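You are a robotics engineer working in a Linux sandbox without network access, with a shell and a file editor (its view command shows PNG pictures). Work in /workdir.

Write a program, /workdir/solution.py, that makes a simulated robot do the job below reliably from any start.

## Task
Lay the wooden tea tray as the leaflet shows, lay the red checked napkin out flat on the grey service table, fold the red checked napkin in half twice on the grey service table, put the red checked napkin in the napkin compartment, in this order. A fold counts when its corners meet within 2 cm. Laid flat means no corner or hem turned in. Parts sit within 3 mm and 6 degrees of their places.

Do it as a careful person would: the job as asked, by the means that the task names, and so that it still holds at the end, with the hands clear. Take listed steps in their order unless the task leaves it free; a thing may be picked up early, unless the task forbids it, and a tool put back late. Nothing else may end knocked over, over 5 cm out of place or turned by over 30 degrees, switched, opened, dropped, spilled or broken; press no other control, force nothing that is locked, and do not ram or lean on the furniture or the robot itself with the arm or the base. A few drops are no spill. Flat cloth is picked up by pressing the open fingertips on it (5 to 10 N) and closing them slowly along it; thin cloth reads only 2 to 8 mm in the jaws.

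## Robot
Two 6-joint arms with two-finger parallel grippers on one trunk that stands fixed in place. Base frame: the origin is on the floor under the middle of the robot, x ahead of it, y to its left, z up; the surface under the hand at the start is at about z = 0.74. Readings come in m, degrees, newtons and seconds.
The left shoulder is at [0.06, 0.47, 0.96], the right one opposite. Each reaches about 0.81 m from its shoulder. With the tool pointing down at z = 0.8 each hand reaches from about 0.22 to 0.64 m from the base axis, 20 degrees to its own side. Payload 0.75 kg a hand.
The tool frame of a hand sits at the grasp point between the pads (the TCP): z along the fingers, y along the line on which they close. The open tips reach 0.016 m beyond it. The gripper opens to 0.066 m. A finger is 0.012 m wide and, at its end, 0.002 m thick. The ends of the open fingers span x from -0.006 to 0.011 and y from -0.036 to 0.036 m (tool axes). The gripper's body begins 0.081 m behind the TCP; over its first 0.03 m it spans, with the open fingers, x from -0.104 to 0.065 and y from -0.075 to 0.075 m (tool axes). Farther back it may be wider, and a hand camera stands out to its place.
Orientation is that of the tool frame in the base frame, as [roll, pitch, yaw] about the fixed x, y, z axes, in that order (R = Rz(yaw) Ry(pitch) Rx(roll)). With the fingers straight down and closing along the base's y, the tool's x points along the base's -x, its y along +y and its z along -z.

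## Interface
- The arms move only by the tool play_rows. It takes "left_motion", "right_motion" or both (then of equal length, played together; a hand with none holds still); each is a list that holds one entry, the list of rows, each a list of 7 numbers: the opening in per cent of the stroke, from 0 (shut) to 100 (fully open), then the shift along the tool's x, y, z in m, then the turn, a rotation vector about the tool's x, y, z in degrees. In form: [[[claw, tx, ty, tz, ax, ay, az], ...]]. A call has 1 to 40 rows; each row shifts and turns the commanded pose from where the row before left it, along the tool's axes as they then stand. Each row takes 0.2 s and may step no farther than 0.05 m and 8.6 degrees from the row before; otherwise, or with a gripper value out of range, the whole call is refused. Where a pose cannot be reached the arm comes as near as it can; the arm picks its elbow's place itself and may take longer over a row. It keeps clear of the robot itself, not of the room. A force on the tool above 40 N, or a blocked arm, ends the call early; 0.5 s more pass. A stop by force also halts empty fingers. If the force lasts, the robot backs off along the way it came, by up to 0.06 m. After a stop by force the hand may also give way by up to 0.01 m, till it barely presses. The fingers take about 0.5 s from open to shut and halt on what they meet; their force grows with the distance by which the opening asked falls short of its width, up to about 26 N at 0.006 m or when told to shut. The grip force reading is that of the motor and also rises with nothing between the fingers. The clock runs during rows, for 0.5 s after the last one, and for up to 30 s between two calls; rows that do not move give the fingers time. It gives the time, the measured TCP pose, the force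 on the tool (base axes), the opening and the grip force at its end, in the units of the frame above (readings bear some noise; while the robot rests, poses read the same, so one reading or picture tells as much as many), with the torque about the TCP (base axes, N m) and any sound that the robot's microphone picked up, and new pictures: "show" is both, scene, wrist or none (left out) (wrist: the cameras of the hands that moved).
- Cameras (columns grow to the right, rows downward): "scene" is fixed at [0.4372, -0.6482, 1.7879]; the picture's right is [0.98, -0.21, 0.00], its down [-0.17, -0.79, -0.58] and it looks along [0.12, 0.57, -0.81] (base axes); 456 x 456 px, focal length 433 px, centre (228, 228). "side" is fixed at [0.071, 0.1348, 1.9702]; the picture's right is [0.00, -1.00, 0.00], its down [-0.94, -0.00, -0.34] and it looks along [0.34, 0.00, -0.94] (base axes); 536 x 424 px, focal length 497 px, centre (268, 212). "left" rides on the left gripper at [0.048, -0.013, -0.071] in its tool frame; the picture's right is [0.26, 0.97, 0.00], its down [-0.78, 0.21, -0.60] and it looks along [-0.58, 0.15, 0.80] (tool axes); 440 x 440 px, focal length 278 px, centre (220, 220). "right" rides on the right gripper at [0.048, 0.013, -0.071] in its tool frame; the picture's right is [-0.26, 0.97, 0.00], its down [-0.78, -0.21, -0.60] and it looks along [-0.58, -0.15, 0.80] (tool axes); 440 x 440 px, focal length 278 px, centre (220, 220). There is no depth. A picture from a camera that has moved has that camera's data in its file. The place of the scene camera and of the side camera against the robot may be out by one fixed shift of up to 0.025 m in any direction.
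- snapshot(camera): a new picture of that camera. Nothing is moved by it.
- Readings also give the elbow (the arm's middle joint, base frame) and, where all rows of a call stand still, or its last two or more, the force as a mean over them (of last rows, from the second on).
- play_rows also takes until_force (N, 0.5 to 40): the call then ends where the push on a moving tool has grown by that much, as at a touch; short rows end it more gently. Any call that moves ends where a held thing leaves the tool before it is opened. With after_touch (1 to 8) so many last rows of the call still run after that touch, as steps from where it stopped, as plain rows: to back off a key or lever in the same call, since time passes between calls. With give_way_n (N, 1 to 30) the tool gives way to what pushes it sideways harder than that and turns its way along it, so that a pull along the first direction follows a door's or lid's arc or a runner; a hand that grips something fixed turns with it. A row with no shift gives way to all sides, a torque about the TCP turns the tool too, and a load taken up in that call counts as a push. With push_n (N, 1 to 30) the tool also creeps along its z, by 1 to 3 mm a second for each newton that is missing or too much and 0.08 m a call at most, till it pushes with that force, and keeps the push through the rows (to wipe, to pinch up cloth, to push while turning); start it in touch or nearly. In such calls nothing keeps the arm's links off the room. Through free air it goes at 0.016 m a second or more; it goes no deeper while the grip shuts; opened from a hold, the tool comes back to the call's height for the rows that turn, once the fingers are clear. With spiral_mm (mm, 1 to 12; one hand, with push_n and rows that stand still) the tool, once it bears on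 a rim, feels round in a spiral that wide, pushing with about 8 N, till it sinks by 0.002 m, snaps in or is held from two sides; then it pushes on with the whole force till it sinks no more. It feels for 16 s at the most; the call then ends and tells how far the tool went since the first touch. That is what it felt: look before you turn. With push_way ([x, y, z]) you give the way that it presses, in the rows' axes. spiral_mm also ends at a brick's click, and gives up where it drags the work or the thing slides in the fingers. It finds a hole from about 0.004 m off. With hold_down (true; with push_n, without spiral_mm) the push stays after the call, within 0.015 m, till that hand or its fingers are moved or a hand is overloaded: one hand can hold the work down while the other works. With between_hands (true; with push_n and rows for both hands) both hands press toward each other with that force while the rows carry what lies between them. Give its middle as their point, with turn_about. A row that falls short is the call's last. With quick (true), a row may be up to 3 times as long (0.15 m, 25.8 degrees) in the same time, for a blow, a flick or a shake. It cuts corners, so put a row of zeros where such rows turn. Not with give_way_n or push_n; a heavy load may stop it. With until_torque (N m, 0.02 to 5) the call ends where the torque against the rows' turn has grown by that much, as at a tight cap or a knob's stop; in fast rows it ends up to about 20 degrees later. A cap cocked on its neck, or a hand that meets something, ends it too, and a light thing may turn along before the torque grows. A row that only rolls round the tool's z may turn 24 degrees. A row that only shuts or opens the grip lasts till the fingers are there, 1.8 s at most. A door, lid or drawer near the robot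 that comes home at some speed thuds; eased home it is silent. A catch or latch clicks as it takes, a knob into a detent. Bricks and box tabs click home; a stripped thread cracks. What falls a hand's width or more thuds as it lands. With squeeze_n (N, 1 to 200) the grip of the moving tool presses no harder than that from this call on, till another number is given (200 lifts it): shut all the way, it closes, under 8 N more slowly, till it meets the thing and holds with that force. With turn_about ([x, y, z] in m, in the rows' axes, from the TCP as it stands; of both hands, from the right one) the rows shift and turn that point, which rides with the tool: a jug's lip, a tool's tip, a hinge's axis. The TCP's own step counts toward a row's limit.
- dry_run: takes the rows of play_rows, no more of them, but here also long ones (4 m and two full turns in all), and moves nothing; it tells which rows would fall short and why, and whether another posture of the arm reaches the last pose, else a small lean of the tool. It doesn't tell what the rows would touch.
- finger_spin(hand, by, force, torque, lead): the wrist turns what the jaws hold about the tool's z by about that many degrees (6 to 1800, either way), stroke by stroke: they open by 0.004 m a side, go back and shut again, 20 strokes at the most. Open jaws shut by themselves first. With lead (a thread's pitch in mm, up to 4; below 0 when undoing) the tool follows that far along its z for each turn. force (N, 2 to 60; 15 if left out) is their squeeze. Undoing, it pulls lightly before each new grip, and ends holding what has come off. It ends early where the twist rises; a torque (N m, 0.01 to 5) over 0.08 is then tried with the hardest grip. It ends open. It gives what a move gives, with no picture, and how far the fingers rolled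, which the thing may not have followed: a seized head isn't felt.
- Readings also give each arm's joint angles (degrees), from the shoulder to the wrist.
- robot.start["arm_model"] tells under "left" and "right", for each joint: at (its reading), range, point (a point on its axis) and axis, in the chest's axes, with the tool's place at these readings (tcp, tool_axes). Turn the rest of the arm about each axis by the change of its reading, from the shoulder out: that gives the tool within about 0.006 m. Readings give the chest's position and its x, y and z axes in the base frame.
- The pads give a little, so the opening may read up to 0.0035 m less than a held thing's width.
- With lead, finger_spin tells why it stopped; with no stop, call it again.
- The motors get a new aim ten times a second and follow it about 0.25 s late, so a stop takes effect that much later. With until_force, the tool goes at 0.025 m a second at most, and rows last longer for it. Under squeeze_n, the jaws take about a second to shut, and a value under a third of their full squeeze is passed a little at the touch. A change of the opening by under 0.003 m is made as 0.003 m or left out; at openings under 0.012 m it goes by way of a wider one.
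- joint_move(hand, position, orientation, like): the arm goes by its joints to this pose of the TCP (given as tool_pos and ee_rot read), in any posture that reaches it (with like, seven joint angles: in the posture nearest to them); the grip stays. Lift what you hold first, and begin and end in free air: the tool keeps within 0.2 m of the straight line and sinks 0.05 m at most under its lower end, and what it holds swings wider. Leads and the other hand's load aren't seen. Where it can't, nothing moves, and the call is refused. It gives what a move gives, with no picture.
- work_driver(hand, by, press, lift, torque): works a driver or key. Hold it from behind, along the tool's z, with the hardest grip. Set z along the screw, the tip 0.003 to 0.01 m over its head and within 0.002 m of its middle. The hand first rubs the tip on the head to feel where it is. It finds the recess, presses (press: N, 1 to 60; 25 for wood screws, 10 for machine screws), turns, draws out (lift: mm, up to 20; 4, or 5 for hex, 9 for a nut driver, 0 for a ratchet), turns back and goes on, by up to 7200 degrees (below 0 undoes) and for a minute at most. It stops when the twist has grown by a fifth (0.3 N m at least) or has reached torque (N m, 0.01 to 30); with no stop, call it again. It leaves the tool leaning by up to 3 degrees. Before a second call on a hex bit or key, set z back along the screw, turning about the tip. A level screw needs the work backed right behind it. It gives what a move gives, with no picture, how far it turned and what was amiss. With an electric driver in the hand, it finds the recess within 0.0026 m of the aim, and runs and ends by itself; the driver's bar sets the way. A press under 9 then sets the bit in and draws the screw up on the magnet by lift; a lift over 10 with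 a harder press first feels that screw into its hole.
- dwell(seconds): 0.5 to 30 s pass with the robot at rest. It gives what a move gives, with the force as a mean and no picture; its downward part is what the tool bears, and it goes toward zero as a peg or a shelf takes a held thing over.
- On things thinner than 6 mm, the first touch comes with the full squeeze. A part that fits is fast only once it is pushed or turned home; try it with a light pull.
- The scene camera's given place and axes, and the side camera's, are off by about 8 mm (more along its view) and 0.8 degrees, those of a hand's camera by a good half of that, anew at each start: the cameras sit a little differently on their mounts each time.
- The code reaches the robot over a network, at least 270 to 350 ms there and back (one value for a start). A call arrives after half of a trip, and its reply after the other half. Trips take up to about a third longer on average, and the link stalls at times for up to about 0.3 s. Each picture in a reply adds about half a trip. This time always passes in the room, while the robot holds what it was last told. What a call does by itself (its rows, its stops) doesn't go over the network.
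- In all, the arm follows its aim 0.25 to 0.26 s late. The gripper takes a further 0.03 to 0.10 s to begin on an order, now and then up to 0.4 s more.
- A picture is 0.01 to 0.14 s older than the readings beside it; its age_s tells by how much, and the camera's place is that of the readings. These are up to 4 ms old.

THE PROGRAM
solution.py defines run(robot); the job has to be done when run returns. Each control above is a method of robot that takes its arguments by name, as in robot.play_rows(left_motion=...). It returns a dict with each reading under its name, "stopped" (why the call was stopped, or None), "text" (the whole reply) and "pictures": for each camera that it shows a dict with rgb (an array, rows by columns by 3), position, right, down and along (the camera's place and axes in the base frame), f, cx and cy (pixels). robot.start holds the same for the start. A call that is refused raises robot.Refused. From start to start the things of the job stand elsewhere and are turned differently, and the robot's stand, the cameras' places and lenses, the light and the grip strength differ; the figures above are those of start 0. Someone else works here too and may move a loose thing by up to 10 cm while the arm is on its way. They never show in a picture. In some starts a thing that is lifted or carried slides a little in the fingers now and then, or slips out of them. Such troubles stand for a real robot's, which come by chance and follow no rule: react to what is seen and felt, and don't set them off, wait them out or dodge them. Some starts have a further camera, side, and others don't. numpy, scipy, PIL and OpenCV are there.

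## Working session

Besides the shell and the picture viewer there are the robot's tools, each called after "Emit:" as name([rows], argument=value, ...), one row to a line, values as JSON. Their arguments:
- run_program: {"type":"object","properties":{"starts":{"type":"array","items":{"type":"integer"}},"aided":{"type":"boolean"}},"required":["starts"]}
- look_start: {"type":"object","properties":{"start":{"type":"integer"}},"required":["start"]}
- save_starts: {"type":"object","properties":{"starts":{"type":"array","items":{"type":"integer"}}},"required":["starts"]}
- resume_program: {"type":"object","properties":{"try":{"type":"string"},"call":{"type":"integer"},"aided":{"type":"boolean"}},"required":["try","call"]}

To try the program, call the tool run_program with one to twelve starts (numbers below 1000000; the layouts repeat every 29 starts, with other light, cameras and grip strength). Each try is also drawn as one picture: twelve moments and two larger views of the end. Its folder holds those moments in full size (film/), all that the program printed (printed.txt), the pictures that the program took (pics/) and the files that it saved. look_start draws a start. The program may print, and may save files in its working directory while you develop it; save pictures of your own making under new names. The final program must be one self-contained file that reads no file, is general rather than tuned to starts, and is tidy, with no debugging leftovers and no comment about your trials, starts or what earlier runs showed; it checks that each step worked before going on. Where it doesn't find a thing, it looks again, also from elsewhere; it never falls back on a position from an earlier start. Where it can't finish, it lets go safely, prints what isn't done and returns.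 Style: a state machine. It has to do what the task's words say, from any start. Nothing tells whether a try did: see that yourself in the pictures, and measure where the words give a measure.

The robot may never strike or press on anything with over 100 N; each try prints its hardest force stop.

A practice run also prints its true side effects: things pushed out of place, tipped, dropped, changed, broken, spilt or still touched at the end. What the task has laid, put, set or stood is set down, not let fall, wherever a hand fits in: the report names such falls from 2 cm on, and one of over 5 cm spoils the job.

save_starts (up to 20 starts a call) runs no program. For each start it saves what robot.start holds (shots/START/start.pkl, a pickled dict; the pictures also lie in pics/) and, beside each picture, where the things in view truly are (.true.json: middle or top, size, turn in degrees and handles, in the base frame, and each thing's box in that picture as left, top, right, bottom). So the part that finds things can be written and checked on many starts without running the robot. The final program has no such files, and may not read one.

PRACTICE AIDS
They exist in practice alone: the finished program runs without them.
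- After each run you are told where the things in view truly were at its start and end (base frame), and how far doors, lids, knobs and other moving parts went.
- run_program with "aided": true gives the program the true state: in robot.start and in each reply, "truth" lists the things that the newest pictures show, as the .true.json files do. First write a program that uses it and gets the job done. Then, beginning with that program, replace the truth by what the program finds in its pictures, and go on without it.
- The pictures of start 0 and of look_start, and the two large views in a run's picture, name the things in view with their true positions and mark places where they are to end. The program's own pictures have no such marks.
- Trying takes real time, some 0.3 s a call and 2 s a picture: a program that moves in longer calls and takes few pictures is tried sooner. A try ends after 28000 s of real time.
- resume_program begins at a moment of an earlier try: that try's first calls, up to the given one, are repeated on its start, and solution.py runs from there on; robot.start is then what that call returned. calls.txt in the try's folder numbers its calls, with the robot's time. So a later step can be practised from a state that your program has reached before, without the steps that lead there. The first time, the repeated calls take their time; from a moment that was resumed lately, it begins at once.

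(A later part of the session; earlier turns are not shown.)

```bash
cd /workdir/dev; ls; ls src; wc -l src/*; cat n1.py; cat f1.py; cat build.py
```

```text
__pycache__
ba.pkl
ba2.py
ba_data.py
build.py
calls.py
common.py
dv.py
e1.py
e2.py
e3.py
ed.py
err2.py
err_model.py
f1.py
f2search.py
fingers_ba.py
fric.py
g.npy
harness.py
hover.py
jit.pkl
jit.py
kin0.py
lib.py
mk.py
mock.py
mock2.py
mock3.py
n1.py
o.sh
old
oldlib.py
p.sh
partdata.py
phases.py
probe_base.py
q.sh
r.sh
resid.py
score.py
show.py
shw.py
slack.py
slides.py
src
t_abs.py
t_bias.py
t_cloth.py
t_end.py
t_f1.py
t_f2.py
t_far.py
t_flat.py
t_hang.py
t_held.py
t_heldpot.py
t_hem.py
t_inf.py
t_lev.py
t_mesh.py
t_near.py
t_np.py
t_p2.py
t_part2.py
t_pot.py
t_reg.py
t_shut.py
t_shut2.py
t_shut3.py
t_shut4.py
t_spot.py
t_st.py
t_stripe.py
t_sur.py
t_under.py
t_yaw.py
tab.py
tang.py
trace.py
tray_ba.py
xf.py
xg.py
xn.py
xo.py
xp.py
xq.py
xr.py
xs.py
xt.py
xu.py
xv.py
xw.py
xx.py
zoom.py
a_base.py
b_edges.py
c_fingers.py
d_arms.py
e_tray.py
f_napkin.py
g_folding.py
h_parts.py
i_handling.py
j_tea.py
k_cloth.py
l_folder.py
y_job.py
   100 src/a_base.py
   145 src/b_edges.py
    46 src/c_fingers.py
   201 src/d_arms.py
   113 src/e_tray.py
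   130 src/f_napkin.py
    16 src/g_folding.py
   137 src/h_parts.py
   134 src/i_handling.py
   263 src/j_tea.py
   172 src/k_cloth.py
   309 src/l_folder.py
   240 src/y_job.py
  2006 total
exec(open('/workdir/dev/dv.py').read())
DEV.napkin_only=True; DEV.verbose=False; DEV.deeper=(204,206,211)
exec(open('/workdir/dev/dv.py').read())
DEV.napkin_only=False; DEV.verbose=True
"""build.py [dev [extra.py]] : joins src/*.py into ../solution.py"""
import glob,sys,re
s=''.join(open(f).read() for f in sorted(glob.glob('/workdir/dev/src/*.py')))
if len(sys.argv)>1:
    if len(sys.argv)>2: s+='\n\n'+open(sys.argv[2]).read()
    s+="\n\nimport sys; sys.path.insert(0,'/workdir/dev')\nfrom harness import wrap as hwrap\nnp.set_printoptions(precision=3,suppress=True,linewidth=200)\nrun=hwrap(run)\n"
else: s=''.join(l for l in s.splitlines(True) if '# DEV' not in l)
open('/workdir/solution.py','w').write(s); print(len(s.splitlines()),'lines')
```

```bash
cd /workdir/dev/src; cat k_cloth.py l_folder.py
```

```text
# ---------------------------------------------------------------- pressing and pinching cloth

THINNEST_HOLD = 0.0007


def platform_gap(pose):
    centres, radii = hand_balls(pose, 0.0)
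    beyond = np.maximum(centres[:, [0, 2]] - [PLATFORM_FRONT, PLATFORM_TOP], 0)
    return np.min(np.linalg.norm(beyond, axis=1) - radii)


def at_ease(hand, *poses):
    """Whether the arm takes these poses well inside its reach, and clear of the robot's platform."""
    return all(within_reach(hand, pose) and np.all(joints_of(hand, pose)[[2, 4]] > (33, 22))
               and platform_gap(pose) > 0.01 for pose in poses)


def gap_between(poses):
    """How near the two hands and forearms come to each other."""
    balls = []
    for hand in HANDS:
        waist, elevation = joints_of(hand, poses[hand])[:2]
        elbow = SHOULDERS[hand] + UPPER_ARM * (spin(waist) @ turn([0, -elevation, 0]))[:, 0]
        centres, radii = hand_balls(poses[hand], 0.024)
        balls.append((np.r_[centres, np.linspace(centres[len(HAND_BALLS) - 1], elbow, 8)], np.r_[radii, 8 * [0.035]]))
    (left, left_radii), (right, right_radii) = balls
    return np.min(np.linalg.norm(left[:, None] - right, axis=2) - left_radii[:, None] - right_radii)


def reaching(hand, point, axes):
    """The finger ends at a point, with the hand tipped from these axes no more than the arm's reach demands."""
    hinge = np.cross(unit(level(point - SHOULDERS[hand])), UP)
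    poses = [Pose(point - tipped @ TIP, tipped)
             for tipped in (turn(hinge * angle) @ axes for angle in sorted(range(-60, 61, 2), key=abs))]
    return next((pose for pose in poses if within_reach(hand, pose)), poses[0])


@dataclass
class Span:
    """Both hands on one line over the table, the left one ahead along its bearing, the jaws closing across it."""
    centre: np.ndarray
    bearing: float
    length: float
    leans: tuple
    cameras_inward: tuple = (False, False)

    def outward(self, hand):
        return heading(self.bearing) * (1 if hand == "left" else -1)

    def end(self, hand, height=0.0):
        return at_height(self.centre + self.length / 2 * self.outward(hand), TABLE_Z + height)

    def through(self, left, right):
        return replace(self, centre=(left + right) / 2, bearing=bearing(left - right), length=norm(level(left - right)))

    def upright(self, hand, height=0.0):
        """A hand's pose at its end of the line, with both fingertips equally high."""
        index, outward = HANDS.index(hand), self.outward(hand)
        lean = self.leans[index]
        return standing_on(self.end(hand, height), facing(bearing(outward), -lean) if self.cameras_inward[index]
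                           else facing(bearing(-outward), lean))

    def pose(self, hand, height, roll=0.0):
        """The same, rolled about the line as nearly by the given angle as the arm allows."""
        def allowed(pose):
            joints = joints_of(hand, pose)
            return within_reach(hand, pose) and platform_gap(pose) > 0.014 and joints[4] > 24 and abs(joints[5]) < 150

        upright = self.upright(hand, height)
        rolled = [upright.turned(turn(angle * heading(self.bearing)), self.end(hand, height))
                  for angle in sorted(range(-60, 61), key=lambda angle: abs(angle - roll))]
        return next(chain(filter(allowed, rolled), (pose for pose in rolled if within_reach(hand, pose))), upright)

    def poses(self, height):
        return {hand: self.pose(hand, height) for hand in HANDS}

    def leaning(self):
        """The same span with the least leans that keep the hands in reach and apart."""
        for leans in sorted(product(range(-20, 21, 2), range(8, 45, 2)), key=lambda pair: np.hypot(pair[0] - 4, pair[1])):
            tried = replace(self, leans=leans)
            poses = {hand: tried.upright(hand) for hand in HANDS}
            if all(at_ease(hand, pose, pose.raised(0.055)) for hand, pose in poses.items()) and gap_between(poses) > 0.014:
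                return tried
        raise Trouble("the hands can't both get at the napkin")


def toe_of(arm):
    return arm.pose(toe(arm.pose.R))


def fingertip_heights(arm):
    return toe_of(arm)[2] + arm.pose.R[2, 1] * arm.opening * np.array([-0.5, 0.5])


def finger_slope(arm):
    return np.degrees(arm.pose.R[2, 1])


def press_down(rig, goals, push):
    """Sets the fingertips on the cloth; gives the options that keep them pressed on it."""
    rig.settle({hand: goal.raised(0.014) for hand, goal in goals.items()}, within=0.0015, tries=2)
    paths = {}
    for hand, goal in goals.items():
        outward = unit(level(goal.p - SHOULDERS[hand]))
        braced = goal.turned(turn(0.8 * np.cross(UP, outward)), goal(TIP))
        paths[hand] = [goal.raised(0.006), braced.shifted(-0.003 * outward - 0.004 * UP)]
    rig.follow(paths, step=0.005, rest=1)
    pressed = {"push_n": push, "push_way": unit(sum(-goal.R[2] for goal in goals.values())).tolist()}
    rig.play({hand: 3 * [still(rig[hand].claw)] for hand in goals}, **pressed)
    return pressed


def land(rig, goals, push, across, miss, allowed):
    """Presses the hands down, and again a little aside, till each misses its line by no more than is allowed."""
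    aims = dict(goals)
    for tries_left in (3, 2, 1, 0):
        pressed = press_down(rig, aims, push)
        misses = {hand: miss(hand) for hand in goals}
        print('   land',*['%.1f'%(1000*m) for m in misses.values()])  # DEV
        if not tries_left or all(abs(misses[hand]) < allowed[hand] for hand in goals):
            break
        aims = {hand: aims[hand].shifted(-0.7 * np.clip(misses[hand], -0.005, 0.005) * across) for hand in goals}
        rig.follow({hand: [rig[hand].pose.raised(0.014)] for hand in goals}, step=0.01)
    balance(rig, goals, pressed)
    return pressed


def rock(rig, angles, pressed):
    rows = {}
    for hand, angle in angles.items():
        axes, rest = rig[hand].pose.R, still(rig[hand].claw)
        roll = axes.T @ unit(np.cross(axes[:, 1], UP)) * angle
        rows[hand] = [[rest[0], *(toe(axes) - turn(roll) @ toe(axes)), *roll], rest, rest]
    rig.play(rows, **pressed)


def balance(rig, hands, pressed):
    """Rocks the pressed hands onto one fingertip and then the other, and levels them so that both bear."""
    heights = {hand: [] for hand in hands}
    for finger, slope in enumerate((1.8, -1.8)):
        rock(rig, {hand: slope - finger_slope(rig[hand]) for hand in hands}, pressed)
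        for hand in hands:
            heights[hand].append(fingertip_heights(rig[hand])[finger])
    level_at = {hand: np.clip(np.degrees(np.diff(heights[hand])[0] / rig[hand].opening), -1.3, 1.3) for hand in hands}
    for attempt in range(3):
        errors = {hand: level_at[hand] - finger_slope(rig[hand]) for hand in hands}
        if max(map(abs, errors.values())) < 0.15:
            break
        rock(rig, {hand: (error + 0.15 * np.sign(error) * (attempt == 0 or error < 0)) * (abs(error) >= 0.15)
                   for hand, error in errors.items()}, pressed)


def gather(rig, hands, pressed, pinned=np.zeros(3)):
    """Shuts the pressed fingers slowly; the finger on the `pinned` side, if one is given, stays where it is."""
    rows = {}
    for hand in hands:
        widths, toward = np.r_[np.linspace(rig[hand].claw, 0.0125, 8), 0.004, 0.004], rig[hand].pose.R.T @ pinned
        rows[hand] = [[100 * after / FULL_OPENING * (after > 0.01), *toward * (before - after) / 2, 0, 0, 0]
                      for before, after in zip(widths, widths[1:])]
        rig[hand].direction[1] = -1
    rig.play(rows, **pressed)
    if max(rig[hand].opening for hand in hands) > 0.0055:
        rig.grip(hands, 0.0, 2, **pressed)


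def spread(rig, hands, pressed):
    """Undoes a pinch: the fingers open on the cloth, drawing it flat again, and are lifted off."""
    rig.grip(hands, 0.014, 1, **pressed)
    rig.grip(hands, 0.06, 7, **pressed)
    rig.follow({hand: [rig[hand].pose.raised(height) for height in (0.02, 0.12)] for hand in hands}, step=0.015)


# ---------------------------------------------------------------- the napkin

AHEAD, LEFTWARD = np.eye(3)[:2]
CORNER_SIGNS = np.array([[1, 1, 0], [-1, 1, 0], [-1, -1, 0], [1, -1, 0]])
FIRST_LAY = ((0.26, 0.165), (0.21, 0.145), (0.16, 0.128), (0.1, 0.09), (0.04, 0.037), (0.0, 0.012))
SECOND_LAY = ((0.232, 0.156), (0.19, 0.146), (0.15, 0.132), (0.11, 0.105), (0.07, 0.07), (0.035, 0.038), (0.0, 0.012))
SECOND_LAY_TILT = {"left": 0.015, "right": -0.01}    # so that the loose corners land before the crease does
SECOND_LAY_ROLL = {"left": -5, "right": -25}
SHOVEL_TILT = 30


class Folder:
    """Lays the napkin out, folds it and stows it.

    Each fold is made by pinching the napkin at both ends of its middle line, lifting it till both halves hang
    side by side, and drawing it down onto the table. The middle line runs along one edge of a pale stripe.
    """

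    def __init__(self, rig, room):
        self.rig, self.room = rig, room
        self.near = self.spot

    @property
    def spot(self):
        """Where the napkin is laid out: beside the tray, and short of any tea things that still stand beyond."""
        wall = self.room.tray.p[1] + TRAY_HALF[1]
        halfway = [(wall + pose.p[1] - 0.035) / 2 for pose in self.room.parts.values() if pose.p[1] > wall + 0.3]
        return np.array([self.room.tray.p[0] - 0.02, max(min([max(wall + 0.19, 0.05)] + halfway), wall + 0.175), TABLE_Z])

    def through(self, *stations, **options):
        """Takes the hands through stations, each a pose by hand."""
        stopped = self.rig.follow({hand: [station[hand] for station in stations] for hand in stations[0]}, **options)
        print('  ! gap',round(1000*min(map(gap_between,stations)))) if len(stations[0])>1 and min(map(gap_between,stations))<.011 else 0  # DEV
        if stopped:
            raise Trouble(f"the hands were stopped: {stopped}")

    def survey(self):
        """Looks at the napkin with both hands' cameras, from more places till all of its rim has been seen."""
        views, cloth = [], None
        for aside in ((0, 0), (0.07, 0), (-0.07, 0.02), (0.05, -0.06), (0, 0.15)):
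            over = np.clip(self.near + [*aside, 0], [0.33, -0.05, 0], [0.5, 0.25, 1])
            if min(self.rig[hand].pose.p[2] for hand in HANDS) < TRAVEL_HEIGHT - 0.01:
                self.through({hand: self.rig[hand].pose.raised(max(TRAVEL_HEIGHT - self.rig[hand].pose.p[2], 0))
                              for hand in HANDS})
            self.through(Span(over, 90, 0.36, (0, 0)).poses(0.25), opening=FULL_OPENING, step=0.04, rest=1, show=True)
            views += self.rig.views.values()
            with suppress(Trouble):
                cloth = Cloth(views, self.near)
                self.near = cloth.centre
                if cloth.hidden.mean() < 0.01:
                    break
        if cloth is None:
            raise Trouble("the napkin is not in sight")
        DEV.seen(self,cloth,len(views))  # DEV
        return cloth

    def inspect(self, hand, point, z=TABLE_Z):
        """Looks at the folded napkin with one hand's camera, the other hand out of the way."""
        self.rig.park(OTHER[hand])
        views, cloth = [], None
        for roll in (0, 60, -60):
            self.rig.travel(hand, best_viewpoint(self.rig[hand], self.room, at_height(point, z), 0.25, roll),
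                            opening=FULL_OPENING, rest=1, show=True)
            views.append(self.rig.views[hand])
            with suppress(Trouble):
                cloth = Cloth(views, point, 0.2, z + 0.004)
                point = cloth.centre
                if cloth.hidden.mean() < 0.01:
                    break
        if cloth is None:
            raise Trouble("the napkin is not in sight")
        self.near = cloth.centre
        DEV.seen(self,cloth,len(views))  # DEV
        return cloth

    def lies_flat(self, cloth):
        """Whether the napkin lies open and smooth on its spot."""
        pose = cloth.pose
        return (cloth.area > 0.96 * NAPKIN_SIDE ** 2 and cloth.sides.min() > NAPKIN_SIDE - 0.009
                and norm(pose.p - self.spot) < 0.02 and abs(bearing(pose.R[:, 0])) < 5)

    def towing(self, hand, cloth):
        """The way along which a finger of this hand takes a corner on its side to where it belongs.

        Cloth follows a pull and buckles under a push, so it is the corner that has to go more outwards.
        """
        start, goal, options = cloth.pose, Pose(self.spot), []
        for index in (0, 1) if hand == "left" else (3, 2):
            signs = CORNER_SIGNS[index]
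            corner = signs * NAPKIN_SIDE / 2
            slack = start.inverse()(at_height(cloth.corners[index], TABLE_Z)) - corner
            pull = (goal(corner) - start(corner + slack)) @ start.R @ signs
            options += [(pull - 0.5 * sum(inset), corner - signs * [*inset, 0], slack, signs)
                        for inset in product(np.arange(0.03, 0.17, 0.02), (0.026, 0.05, 0.075))]
        for (_, place, slack, signs), lean in product(sorted(options, key=lambda option: -option[0]), (0, 10, -10, 20, -20, 30)):
            points = [Pose(start.p + share * (goal.p - start.p), spin(bearing(start.R[:, 0]) * (1 - share)))
                      (place + (1 - share) * slack + 0.001 * share * signs) for share in (0, 0.33, 0.67, 1)]
            path = [standing_on(point, hand_axes(hand, point, lean)) for point in points]
            if at_ease(hand, path[0].raised(0.04), *path) and not any(self.room.rise(*hand_balls(pose, 0.016)) for pose in path):
                print('   drag',hand,mm(place[:2]),lean,'by',mm((points[-1]-points[0])[:2]))  # DEV
                return path
        raise Trouble(f"the {hand} hand can't get at the napkin")

    def square_up(self, cloth):
        """Draws the open napkin to its spot, and smooth, under a fingertip of each hand."""
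        paths = {hand: self.towing(hand, cloth) for hand in HANDS}
        self.through(*[{hand: paths[hand][0].raised(height) for hand in HANDS} for height in (0.14, 0.05)],
                     opening=0.016, step=0.04)
        pressed = press_down(self.rig, {hand: paths[hand][0] for hand in HANDS}, 3)
        sunk = {hand: self.rig[hand].pose.p[2] - paths[hand][0].p[2] - 0.004 for hand in HANDS}
        self.through(*[{hand: paths[hand][k].raised(sunk[hand]) for hand in HANDS} for k in (1, 2, 3)],
                     step=0.008, rest=1, **pressed)
        self.through(*[{hand: paths[hand][-1].raised(height) for hand in HANDS} for height in (0.02, 0.14)], step=0.02)
        self.near = self.spot

    def look_at_ends(self, span, opening, bands, side, hemless=None):
        """Hovers over both ends of a span. Gives for each the point where the middle line meets the edge,
        and the breadth of the lower layer that lies bare there; the line runs on one `side` of its stripe."""
        rig = self.rig
        self.through(span.poses(0.12), span.poses(0.055), opening=opening, rest=1, show=True)
        found, views = {}, dict(rig.views)
        for hand in HANDS:
            end, outward, pictures = span.end(hand), span.outward(hand), [views[hand]]
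            for aside in (0.025, -0.025, None):
                try:
                    reach, strip = Cloth(pictures, end, 0.1, hem=0.02 * (hand != hemless)).edge(end, outward, 0.018)
                    break
                except Trouble:
                    if aside is None:
                        raise
                    rig.go(hand, span.pose(hand, 0.08).shifted(aside * outward), rest=1, show=True)
                    pictures.append(rig.views[hand])
            if abs(reach - 0.01) > 0.035:
                raise Trouble("the napkin is not where it was")
            edge = end + reach * outward
            offset = max((stripe_beside(view, edge, -outward, bands[hand](strip)) for view in pictures),
                         key=lambda stripe: stripe[1])[0]
            found[hand] = edge + offset * np.cross(UP, -outward) + STRIPE_WIDTH / 2 * side, strip
            print('   end',hand,'reach %.1f strip %.1f offset %.1f'%(reach*1000,strip*1000,offset*1000),len(pictures))  # DEV
        return found

    def pinch(self, span, pressed, even=lambda: True):
        """Shuts the pressed hands and, if the pinches are sound, lifts them a little; gives the span that they hold."""
        rig = self.rig
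        before={h:toe_of(rig[h]) for h in HANDS}  # DEV
        gather(rig, HANDS, pressed)
        print('   shut w',*[round(rig[h].opening*1e4) for h in HANDS],'drift',*['%.1f'%(1000*(toe_of(rig[h])-before[h])@heading(span.bearing+90)) for h in HANDS])  # DEV
        if min(rig[hand].opening for hand in HANDS) < 0.0011 or not even():
            spread(rig, HANDS, pressed)
            raise Trouble("a pinch hasn't taken the napkin as it should")
        span = span.through(*(toe_of(rig[hand]) for hand in HANDS))
        self.through(span.poses(0.03), opening=0.0, step=0.01, rest=1)
        self.check_hold(HANDS)
        return span

    def layer_left(self, span):
        """Whether red cloth still lies on the table just outside the lifted right hand."""
        view, outward = self.rig.look("right"), span.outward("right")
        patch = [span.end("right", 0.001) + out * outward + aside * np.cross(outward, UP)
                 for out, aside in product(np.linspace(0.004, 0.008, 3), np.linspace(-0.014, 0.004, 10))]
        red, green = (sample(view.rgb[..., k].astype(float), view.project(np.array(patch))) + 8 for k in (0, 1))
        print('   under',np.round(np.percentile(red/green,70),2))  # DEV
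        return np.percentile(red / green, 70) > 1.3

    def check_hold(self, hands):
        if min(self.rig[hand].opening for hand in hands) < THINNEST_HOLD:
            raise Trouble("the napkin has slipped out of the fingers")

    def release(self, poses, way):
        self.rig.grip(poses, 0.022, 1)
        self.through(*[{hand: pose.shifted(ahead * way + up * UP) for hand, pose in poses.items()}
                       for ahead, up in ((0.012, 0.006), (0.03, 0.025), (0.02, 0.13))], step=0.015)

    def fold_once(self, cloth):
        """Lays the near half on the far half, with the crease on the far side."""
        rig, pose, opening = self.rig, cloth.pose, 0.045
        span, near = Span(pose.p, bearing(pose.R[:, 1]), NAPKIN_SIDE - 0.03, (0, 8)), -pose.R[:, 0]
        self.through(span.poses(0.2), opening=opening, step=0.045)
        ends = self.look_at_ends(span, opening, {"left": lambda _: (0.01, 0.018), "right": lambda _: (0.004, 0.016)},
                                 near, hemless="right")
        span = span.through(*(ends[hand][0] - 0.012 * span.outward(hand) for hand in HANDS))
        pressed = land(rig, {hand: span.upright(hand) for hand in HANDS}, 6, near,
                       lambda hand: (toe_of(rig[hand]) - span.end(hand)) @ near, {"left": 0.0025, "right": 0.0025})
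        span = self.pinch(span, pressed)
        end = replace(span, centre=np.array([max(self.spot[0] - 0.008, 0.44), 0.06, 0]), bearing=90, leans=(2, 20))
        stations = [replace(end, centre=end.centre - back * AHEAD).poses(height) for back, height in FIRST_LAY]
        self.through(replace(span, leans=(4, 18)).poses(0.17), step=0.025)
        self.through({hand: pose.raised(0.012) for hand, pose in stations[0].items()}, stations[0], step=0.025, rest=1)
        self.through(*stations[1:], step=0.02, rest=1)
        self.release(stations[-1], AHEAD)
        self.near = at_height(end.centre - 0.075 * AHEAD, TABLE_Z)

    def pinch_across(self, cloth, choosy):
        """Pinches the once folded napkin at the middle of its crease and of its open side."""
        rig, pose, opening = self.rig, cloth.pose, 0.05
        far, left = pose.R[:, 0], pose.R[:, 1]
        span = Span(pose.p - 0.003 * far, bearing(far), 0.15, (0, 20), (True, False)).leaning()
        self.through({"left": span.pose("left", 0.16).shifted(np.array([0.02, 0.08, 0])),
                      "right": span.pose("right", 0.16).shifted(-0.06 * LEFTWARD)}, opening=opening, step=0.04)
        ends = self.look_at_ends(span, opening, {"left": lambda _: (0.012, 0.026),
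                                                 "right": lambda strip: (strip + 0.011, strip + 0.02)}, left)
        (crease, _), (edge, strip) = ends.values()
        span = span.through(crease - 0.017 * far, edge + (np.clip(strip, 0.01, 0.018) - 0.0025) * far - 0.001 * left).leaning()
        span=DEV.provoke(span,far,choosy)  # DEV
        rig.grip(["left"], 0.044, 1)

        def miss(hand):
            if hand == "right":
                return (toe_of(rig[hand]) - span.end(hand)) @ left
            offset = stripe_beside(rig.look(hand), toe_of(rig[hand]), -far, (0.022, 0.034))[0]
            return offset - STRIPE_WIDTH / 2 + 0.0015

        def even():
            """The left hand has drawn in as much cloth from either side."""
            view, point = rig.look("left"), toe_of(rig["left"])
            stripes = [aside - stripe_beside(view, point + aside * left, -far, (0.012, 0.024), 0.016)[0] for aside in (0.024, -0.03)]
            print('   stripes',mm(stripes))  # DEV
            return not choosy or np.allclose(stripes, (0.0183, -0.0258), atol=0.005)

        pressed = land(rig, {hand: span.upright(hand) for hand in HANDS}, 6, left, miss, {"left": 0.0012, "right": 0.003})
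        print('   balanced %.1f %.1f'%(1000*miss('left'),1000*miss('right')),'along',*['%.1f'%(1000*(toe_of(rig[h])-span.end(h))@far) for h in HANDS],span.leans)  # DEV
        span = self.pinch(span, pressed, even)
        if self.layer_left(span):
            spread(rig, HANDS, press_down(rig, {hand: span.upright(hand) for hand in HANDS}, 4))
            raise Trouble("the lower layer of the napkin hasn't come up")
        return span

    def fold_again(self, cloth, choosy):
        """Folds the halves together and lays them down with the spine towards the robot, the crease to the left."""
        span = self.pinch_across(cloth, choosy)
        end = replace(span, centre=np.array([np.clip(self.spot[0] - 0.048, 0.32, 0.335), 0.07, 0]), bearing=90,
                      length=span.length + 0.002)
        swing = level(end.centre + 0.225 * AHEAD - span.centre)
        self.through(*[replace(span, centre=span.centre + share * swing, length=span.length + 0.002 * share,
                               bearing=span.bearing + share * (90 - span.bearing)).poses(0.18)
                       for share in (0, 0.25, 0.5, 0.75)], step=0.025)
        stations = [{hand: replace(end, centre=end.centre + back * AHEAD)
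                     .pose(hand, height + SECOND_LAY_TILT[hand] * min(back / 0.11, 1), SECOND_LAY_ROLL[hand] * min(0.5 + k / 8, 1))
                     for hand in HANDS} for k, (back, height) in enumerate(SECOND_LAY)]
        self.through({hand: pose.raised(0.016) for hand, pose in stations[0].items()}, stations[0], step=0.025, rest=2)
        self.through(*stations[1:], step=0.045, rest=1)
        print('   held w',*[round(self.rig[h].opening*1e4) for h in HANDS])  # DEV
        self.release(stations[-1], -AHEAD)
        self.through({hand: stations[-1][hand].shifted(np.array([0.03, side * 0.12, 0.2]))
                      for hand, side in zip(HANDS, (1, -1))}, step=0.045)
        self.near = at_height(end.centre + 0.075 * AHEAD, TABLE_Z)

    def wheel(self, cloth, turning):
        """Turns the folded napkin on the table under two pressed fingers, and brings it in line with its compartment."""
        rig, start = self.rig, cloth.centre + 0.003 * UP
        end = at_height(self.room.tray(COMPARTMENT + [0, 0.33, 0]), start[2])
        for forward in (-90, 180, 0, 90):
            path = [reaching("left", start + share * (end - start), facing(forward + share * turning, 0))
                    for share in np.linspace(0, 1, 7)]
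            if np.ptp([joints_of("left", pose)[5] for pose in path]) < 150 and at_ease("left", *path):
                break
        rig.park("right")
        rig.travel("left", path[0].raised(0.04), opening=0.062, rest=1)
        pressed = press_down(rig, {"left": path[0]}, 7)
        balance(rig, ["left"], pressed)
        sunk = rig["left"].pose.p[2] - path[0].p[2] - 0.004
        self.through(*[{"left": pose.raised(sunk)} for pose in path[1:]], step=0.012, rest=1, **pressed)
        rig.go("left", path[-1].raised(0.02), path[-1].raised(0.15), step=0.02)
        self.near = end

    def take_spine(self, cloth):
        """The left hand holds the napkin down while a finger of the right one pushes its spine up into the jaws."""
        rig, arm, opening = self.rig, self.rig["right"], 0.034
        inward = heading(cloth.yaw + 90)
        reaches = [cloth.edge(cloth.centre + along * heading(cloth.yaw), -inward, 0.012)[0] for along in (-0.045, 0, 0.045)]
        spine, forward = cloth.centre - reaches[1] * inward, cloth.yaw + np.degrees((reaches[0] - reaches[2]) / 0.09)
        inward, axes = heading(forward + 90), turn(SHOVEL_TILT * heading(forward)) @ facing(forward, 0)
        finger = TIP - [0, opening / 2, 0]
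        start = Pose(spine - 0.012 * inward - axes @ finger, axes)
        hold = max((standing_on(spine + 0.125 * inward + 0.004 * UP, facing(*option))
                    for option in product((90, -90), sorted(range(-24, 25, 4), key=abs))),
                   key=lambda pose: (at_ease("left", pose),
                                     min(gap_between({"left": pose, "right": start.shifted(0.03 * inward)}), 0.02)))
        print('   shovel',at_ease('right',start),'gap',round(1000*gap_between({'left':hold,'right':start.shifted(.03*inward)})),'fw %.0f'%forward,np.round(hold.R[:,2],2),np.round(hold.R[:,0],2))  # DEV
        rig.travel("right", start.raised(0.06).shifted(-0.02 * inward), opening=opening)
        rig.travel("left", hold.raised(0.04), opening=0.05, rest=1)
        rig.grip(["left"], 0.05, 1, hold_down=True, **press_down(rig, {"left": hold}, 5))
        rig.settle({"right": start.raised(0.012)}, within=0.002, tries=2)
        rig.go("right", start.raised(-0.003), step=0.005, rest=1)
        pressed = {"push_n": 2, "push_way": (-axes[2]).tolist()}
        rig.grip(["right"], opening, 2, **pressed)
        stroke = arm.pose.R.T @ inward * ((spine - arm.pose(finger)) @ inward + 0.017)
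        rig.play({"right": 6 * [[still(opening)[0], *stroke / 6, 0, 0, 0]] + [still(opening)]}, **pressed)
        print('   in',np.round(1000*(arm.pose(finger)-spine),1))  # DEV
        gather(rig, ["right"], pressed, -axes[:, 1])
        rig.go("left", hold.raised(0.02), hold.raised(0.15).shifted(0.05 * inward), step=0.02)
        point = at_height(arm.pose(TIP) - 0.008 * inward, TABLE_Z + 0.02)
        self.through({"right": reaching("right", point, facing(forward, 0))}, opening=0.0, step=0.008, rest=1)
        print('   spine w',round(arm.opening*1e4))  # DEV
        self.check_hold(["right"])

    def draw_in(self):
        """Draws the napkin by its spine over the tray's rim and lays it in the compartment."""
        tray = self.room.tray
        axes, inward = facing(bearing(tray.R[:, 0]), 0), tray.R[:, 1]
        stations = [{"right": reaching("right", tray(COMPARTMENT + [0.008, across, height - TRAY_FLOOR]), axes)}
                    for across, height in ((0.18, 0.06), (0.08, 0.06), (0.01, 0.036), (-0.058, 0.018))]
        self.through(*stations, step=0.025, rest=1)
        self.check_hold(["right"])
        self.rig.grip(["right"], 0.022, 2)
        self.through(*[{"right": stations[-1]["right"].shifted(up * UP - 0.018 * inward)} for up in (0.022, 0.12)], step=0.012)
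        self.near = tray(COMPARTMENT)
```

```bash
cd /workdir/dev/src; cat y_job.py; cat ../dv.py; cat ../score.py
```

```text
# ---------------------------------------------------------------- the job as a state machine

HOME = {"left": Pose(np.array([0.33, 0.40, 1.08]), turn([0, 15, 0]) @ DOWN),
        "right": Pose(np.array([0.30, -0.33, 1.05]), turn([0, 12, 0]) @ DOWN)}
TRAY_VIEWS = {"right": [(0.28, 0, 60), (0.22, 20, 20), (0.22, 0, -25), (0.28, 0, -70)],
              "left": [(0.36, 35, -60), (0.42, 20, 0), (0.34, 35, 60), (0.30, 40, 125)]}
TRAY_SEARCH = ((0.45, -0.25), (0.45, -0.45), (0.45, -0.05))


def survey_tray(rig):
    """Finds the tray, and with it the true places of the hand cameras and the arms' joint offsets."""
    survey, mounts = Survey(rig), {hand: [] for hand in HANDS}

    def sight(hand, near, span):
        arm = rig[hand]
        mounts[hand].append(locate_camera(rig.views[hand].picture, arm.given_mount, FULL_OPENING))
        arm.mount = max(mounts[hand], key=lambda found: found[1])[0]
        view = arm.view(rig.views[hand].picture)
        fit = fit_tray(view, spot_tray(view, near, span))
        if fit.support > 0.8 and fit.seen > 0.3:
            survey.note(hand, view, fit, 0 if survey.marks else survey.new_mark(fit.pose))
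            survey.calibrate()

    rig.follow({hand: [HOME[hand]] for hand in HANDS}, opening=FULL_OPENING, step=0.04, rest=1, show=True)
    sight("right", at_height(TRAY_SEARCH[0], TABLE_Z), 0.25)
    for spot in TRAY_SEARCH:
        if not survey.marks:
            rig.travel("right", viewpoint(rig["right"], at_height(spot, TABLE_Z), 0.34), rest=1, show=True)
            sight("right", at_height(spot, TABLE_Z), 0.25)
    if not survey.marks:
        raise Trouble("the tray is not in sight")
    for hand, views in TRAY_VIEWS.items():
        for distance, lean, roll in views:
            pose = viewpoint(rig[hand], survey.marks[0]([0.05, 0, 0.01]), distance, lean, roll)
            if pose:
                rig.travel(hand, pose, rest=1, show=True)
                sight(hand, survey.marks[0].p, 0.08)
        rig.go(hand, rig[hand].pose.raised(0.04), PARKED[hand], step=0.04)
    if min(sum(seen[0] == hand for seen in survey.sightings) for hand in HANDS) < 2:
        raise Trouble("too few clear pictures of the tray")
    return survey


class Job:
    """Each state is a method that does one step, checks it, and names the state that follows."""

    def __init__(self, robot):
        self.rig = Rig(robot)
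        self.waiter = self.folder = self.cloth = None
        self.corrections, self.steps_done, self.turn_due = Counter(), 0, 0.0

    @property
    def part(self):
        return next((part for part in (POT, INFUSER, FILLED_POT, LID, CUP) if part not in self.waiter.laid), None)

    def find_tray(self):
        self.waiter = Waiter(survey_tray(self.rig))
        self.folder = Folder(self.rig, self.waiter.room)
        self.rig.robot.note(cal={h:(self.rig[h].offsets,self.rig[h].shift,self.rig[h].mount.p,self.rig[h].mount.R) for h in HANDS},tray=(self.waiter.room.tray.p,self.waiter.room.tray.R))  # DEV
        return "find_parts"

    def find_parts(self):
        self.rig.robot.tag='survey parts'  # DEV
        missing = self.waiter.search(part for part in PARTS if part not in self.waiter.laid)
        if self.part in missing:
            raise Trouble(f"the {self.part.name} is not in sight")
        return "next_part" if self.cloth else "free_parts"

    def free_parts(self):
        """A napkin that lies against or over one of the tea things is drawn off it first."""
        self.cloth = self.folder.survey()
        print('  gaps',*['%.0f'%(1000*self.cloth.gap_to(pose.p)) for pose in self.waiter.room.parts.values()])  # DEV
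        return "lay_flat" if any(self.cloth.gap_to(pose.p) < 0.024 for pose in self.waiter.room.parts.values()) else "next_part"

    def next_part(self):
        if self.part is None:
            return "recalibrate"
        if self.part is FILLED_POT:
            parts = self.waiter.room.parts
            parts[FILLED_POT] = parts.pop(POT, None) or parts[FILLED_POT]
            parts.pop(INFUSER, None)
            return "check_part"
        if self.part not in self.waiter.room.parts:
            return "find_parts"
        near_right = norm(level(self.waiter.room.parts[self.part].p - SHOULDERS["right"])) < 0.64
        return "place_part" if near_right else "hand_over"

    def hand_over(self):
        self.rig.park("right")
        self.waiter.hand_over(self.part)
        return "place_part"

    def place_part(self):
        self.rig.park("left")
        self.waiter.move("right", self.part, self.waiter.place_of(self.part), precise=True)
        return "check_part"

    def check_part(self):
        part = self.part
        if part in (INFUSER, LID):
            miss = 0.0 if self.waiter.is_seated(part) else np.inf
        else:
            miss = self.waiter.miss_of(part)
        if miss < min(0.45 + 0.05 * self.corrections[part], 1.0):
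            self.waiter.laid.append(part)
            return "next_part"
        self.corrections[part] += 1
        if self.corrections[part] > 12 or (part is FILLED_POT and miss == np.inf):
            raise Trouble(f"the {part.name} won't come into its place")
        return "nudge_pot" if part is FILLED_POT or (part is POT and miss < 3.5) else "next_part"

    def nudge_pot(self):
        self.waiter.nudge_pot(self.part)
        return "check_part"

    def recalibrate(self):
        """Both cameras have now seen the same things in the middle of the table, which ties the arms together."""
        self.steps_done = 1
        survey, room = self.waiter.survey, self.waiter.room
        since = survey.marks[0].inverse() @ room.tray
        room.tray = survey.calibrate() @ since
        self.rig.robot.note(cal2={h:(self.rig[h].offsets,self.rig[h].shift,self.rig[h].mount.p,self.rig[h].mount.R) for h in HANDS},tray2=(room.tray.p,room.tray.R))  # DEV
        return "check_flat"

    def check_flat(self):
        self.cloth = self.folder.survey()
        if not self.folder.lies_flat(self.cloth) and self.corrections["flat"] < 4:
            self.corrections["flat"] += 1
            return "lay_flat"
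        del self.corrections["flat"]
        if self.part:
            return "find_parts"
        if self.cloth.area < 0.9 * NAPKIN_SIDE ** 2:
            raise Trouble("the napkin doesn't lie flat")
        self.steps_done = 2
        return "fold_once"

    def lay_flat(self):
        self.folder.square_up(self.cloth)
        return "check_flat"

    def fold_once(self):
        self.folder.fold_once(self.cloth)
        return "check_first_fold"

    def check_first_fold(self):
        self.cloth = self.folder.survey()
        if self.cloth.area > 0.85 * NAPKIN_SIDE ** 2:
            return "check_flat"
        if not self.cloth.is_folded(1):
            raise Trouble("the napkin doesn't lie folded in half")
        return "fold_again"

    def fold_again(self):
        self.corrections["second fold"] += 1
        self.folder.fold_again(self.cloth, choosy=self.corrections["second fold"] <= 1)
        return "check_second_fold"

    def check_second_fold(self):
        self.cloth = self.folder.inspect("left", self.folder.near)
        if self.cloth.is_folded(1):
            return "check_first_fold"
        if not self.cloth.is_folded(2):
            raise Trouble("the napkin doesn't lie folded twice")
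        self.steps_done, self.turn_due = 3, 90 - self.cloth.yaw
        self.rig.park("left")
        self.waiter.follow_tray(self.waiter.look_at("right", self.waiter.room.tray([0.03, 0, 0.01]), 0.28))
        return "turn_napkin"

    def turn_napkin(self):
        self.corrections["turn"] += 1
        self.folder.wheel(self.cloth, self.turn_due)
        return "check_turn"

    def check_turn(self):
        """The spine is to face the tray. The outline repeats every quarter turn, and the napkin may have lagged."""
        self.cloth = self.folder.inspect("right", self.folder.near)
        likely = self.turn_due / 3
        self.turn_due = likely + wrap(-self.cloth.yaw - likely, 90)
        return "turn_napkin" if abs(self.turn_due) > 12 and self.corrections["turn"] < 4 else "take_napkin"

    def take_napkin(self):
        self.folder.take_spine(self.cloth)
        return "stow_napkin"

    def stow_napkin(self):
        self.folder.draw_in()
        return "check_napkin"

    def check_napkin(self):
        self.cloth = self.folder.inspect("right", self.folder.near, TABLE_Z + TRAY_FLOOR)
        print('  in box',mm((self.cloth.centre-self.waiter.room.tray(COMPARTMENT))[:2]),'tray',mm((self.rig.robot.truth['wooden tea tray']['centre']-self.waiter.room.tray.p)[:2]) if 'wooden tea tray' in self.rig.robot.truth else '')  # DEV
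        beyond = np.abs(self.waiter.room.tray.inverse()(self.cloth.rim) - COMPARTMENT)[:, :2] - COMPARTMENT_HALF
        print('  beyond',mm(beyond.max(0)),'folded',self.cloth.is_folded(2))  # DEV
        if beyond.min(0)[1] > 0:
            return "check_turn"
        if beyond.max() > 0.02 or not self.cloth.is_folded(2):
            raise Trouble("the napkin doesn't lie folded in its compartment")
        self.steps_done = 4
        return "finish"

    def finish(self):
        for hand in HANDS:
            self.rig.park(hand)
        return "done"

    def let_go(self):
        """Opens both hands where they are and lifts them clear."""
        for hand in HANDS:
            arm = self.rig[hand]
            if arm.pose.p[2] < TRAVEL_HEIGHT:
                self.rig.grip([hand], min(max(arm.claw, arm.opening + 0.016), FULL_OPENING), 2)
                self.rig.go(hand, Pose(at_height(arm.pose.p, TRAVEL_HEIGHT), arm.pose.R), step=0.015)


AFTER_TROUBLE = {"find_parts": "check_part", "hand_over": "find_parts", "place_part": "find_parts",
                 "nudge_pot": "check_part", "lay_flat": "check_flat", "fold_once": "check_first_fold",
                 "fold_again": "check_first_fold", "turn_napkin": "check_turn", "take_napkin": "check_turn",
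                 "stow_napkin": "check_napkin"}
STEPS = ("lay the tea tray", "lay the napkin out flat", "fold the napkin twice", "put the napkin in its compartment")


def run(robot):
    job, state, troubles = Job(robot), "find_tray", Counter()
    state=DEV.begin(job)  # DEV
    while state != "done":
        state=DEV.enter(job,state)  # DEV
        try:
            state = getattr(job, state)()
        except (Trouble, robot.Refused) as trouble:
            print(f"{state}: {trouble}")
            job.let_go()
            troubles[state] += 1
            if troubles[state] > (2 if state.startswith("check") else 5):
                state = "done" if state == "finish" else "finish"
            else:
                state = AFTER_TROUBLE.get(state, state)
    print("Not done: " + "; ".join(STEPS[job.steps_done:]) if job.steps_done < len(STEPS) else "Done.")
import os,re,glob,pickle,sys
MOCK=os.getcwd()=='/tmp/mock'
def start_no():
    m=re.search(r'start(\d+)',os.getcwd()); return int(m.group(1)) if m else int(sys.argv[1])
def mm(v): return ','.join(str(int(round(x*1000))) for x in v)
class DEV:
    redone=0; want_redo=0; u=0
    napkin_only=False; verbose=True
    @staticmethod
    def begin(job):
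        if not DEV.napkin_only: return 'find_tray'
        r=job.rig.robot; tray=stored_calibration(job.rig); S=Survey(job.rig); S.marks=[tray]; job.waiter=Waiter(S); job.folder=Folder(job.rig,job.waiter.room)
        for part,n in zip(PARTS,('small steel teapot','tea infuser','teapot lid','clay cup')):
            if n in r.truth: job.waiter.room.parts[part]=Pose(at_height(r.truth[n]['centre'],TABLE_Z))
        job.waiter.laid=[POT,INFUSER,FILLED_POT,LID,CUP]
        job.rig.follow({h:[HOME[h]] for h in HANDS},opening=FULL_OPENING,step=.045)
        return 'check_flat'
    @staticmethod
    def enter(job,state):
        r=job.rig.robot; r.tag=state
        if state=='check_second_fold': DEV.u=90
        if state=='take_napkin': DEV.u=180
        if DEV.verbose: print('STATE',state,'t %.0f'%r.last['time'],'n',r.n)
        return state
    @staticmethod
    def seen(f,cloth,n):
        r=f.rig.robot; N=r.truth.get('red checked napkin')
        s='  saw%d c %s yaw %.0f size %s sides %s area %.3f hid %.2f'%(n,mm(cloth.centre[:2]),cloth.yaw,mm(cloth.size),mm(cloth.sides),cloth.area/NAPKIN_SIDE**2,cloth.hidden.mean())
        if N: s+=' | '+DEV.truth(r)
        print(s)
    @staticmethod
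    def truth(r):
        N=r.truth['red checked napkin']; C=np.array(N['own_corners']); d=np.linalg.norm(C[:,None]-C,axis=2); P=C@spin(-DEV.u).T
        s='T c %s top %d open %s '%(mm(N['centre'][:2]),round(N['top_z']*1000-740),N['lies_open'])
        if d[0,3]<.2: s+='%s | %s'%(mm((P[0]-P[3])[:2]),mm((P[1]-P[2])[:2]))
        else: s+='sides '+mm([d[k,k-1] for k in range(4)])
        if d[0,1]<.2: s+=' | %s MAX %d'%(mm((P[2]-P[3])[:2]),round(d.max()*1000))
        return s
    @staticmethod
    def say(f,tag):
        r=f.rig.robot; r.tag=tag; r.snapshot(camera='scene')
        if r.truth: print('  ',tag,DEV.truth(r))
    @staticmethod
    def shut(f,span):
        if span.length<.2: t=f.rig.robot.tag; f.rig.robot.tag='shut2'; f.rig.robot.snapshot(camera='left'); f.rig.robot.tag=t
    @staticmethod
    def lifted(f,span):
        if span.length<.2: t=f.rig.robot.tag; f.rig.robot.tag='lift2'; f.rig.robot.snapshot(camera='right'); f.rig.robot.tag=t
    deeper=()
    @staticmethod
    def provoke(span,far,first):
        return span.through(span.end('left'),span.end('right')+.009*far) if first and start_no() in DEV.deeper else span
    @staticmethod
    def redo(span):
        if span.length<.2 and DEV.redone<DEV.want_redo: DEV.redone+=1; return True
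def stored_calibration(rig):
    for f in sorted(glob.glob(f'/workdir/runs/*_start{start_no()}/log.pkl'))[::-1]:
        try: n=[e['notes'] for e in pickle.load(open(f,'rb')) if isinstance(e,dict) and 'cal' in e.get('notes',{})][-1]
        except Exception: continue
        n2=[e['notes'] for e in pickle.load(open(f,'rb')) if isinstance(e,dict) and 'cal2' in e.get('notes',{})]
        for h in HANDS: a=rig[h]; a.offsets,a.shift,p,R=n['cal'][h]; a.mount=Pose(p,R)
        if n2: n={'cal':n2[-1]['cal2'],'tray':n2[-1]['tray2']}
        for h in HANDS: a=rig[h]; a.offsets,a.shift,p,R=n['cal'][h]; a.mount=Pose(p,R)
        rig.robot.note(cal=n['cal'],tray=n['tray'],cal2=n['cal'],tray2=n['tray']); return Pose(*n['tray'])
    raise Trouble('no calibration')
import sys,glob,pickle,re,numpy as np
for run in sys.argv[1:]:
  for d in sorted(glob.glob(f'/workdir/runs/{run}_start*'),key=lambda d:int(d.split('start')[-1])):
    L=pickle.load(open(d+'/log.pkl','rb')); T={}
    for e in L: T.update({t['name']:t for t in e.get('truth',[])})
    out=open(d+'/out.txt').read(); s=d.split('start')[-1]
    tr=T['wooden tea tray']; key=[k for k in tr if 'yaw' in k or 'turn' in k][0]
    a=np.radians(tr[key]+90); R=np.array([[np.cos(a),-np.sin(a)],[np.sin(a),np.cos(a)]]); loc=lambda n:1000*(np.array(T[n]['centre'][:2])-tr['centre'][:2])@R
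    try:
        pot=T['small steel teapot']; b=np.radians(pot[key]-tr[key]-90)
        pe=loc('small steel teapot')-2.7*np.array([np.cos(b),np.sin(b)])-[103,-36]
        tea='pot %.1f %+.0f° cup %.1f z %d,%d'%(np.hypot(*pe),np.degrees(b)+90,np.hypot(*(loc('clay cup')-[103,74])),round(1000*T['tea infuser']['centre'][2])-797,round(1000*T['teapot lid']['centre'][2])-829)
    except KeyError: tea=''
    f1=re.findall(r'open \S+ (-?\d+,-?\d+ \| -?\d+,-?\d+)\n',out); m=re.findall(r'open \S+ (.*) MAX (\d+)',out)
    tro=[l[:48] for l in out.split('\n') if re.match(r'[a-z_]+: |The |Not done|Trace',l)]
    print(f'{s} L{int(s)%29}',tea,'| F1',f1[0] if f1 else '','| F2',' > '.join(x[1] for x in m),'|',m[0][0] if m else '','>',m[-1][0] if m else '','| box',*re.findall(r'in box (\S+)',out)[-1:],*re.findall(r'beyond (\S+)',out)[-1:],'| st',*re.findall(r'stripes (\S+)',out),'| drags',out.count('drag left'),'nudges',out.count('nudge ['))
    for t in dict.fromkeys(tro): print('     ',t,'x',tro.count(t))
```

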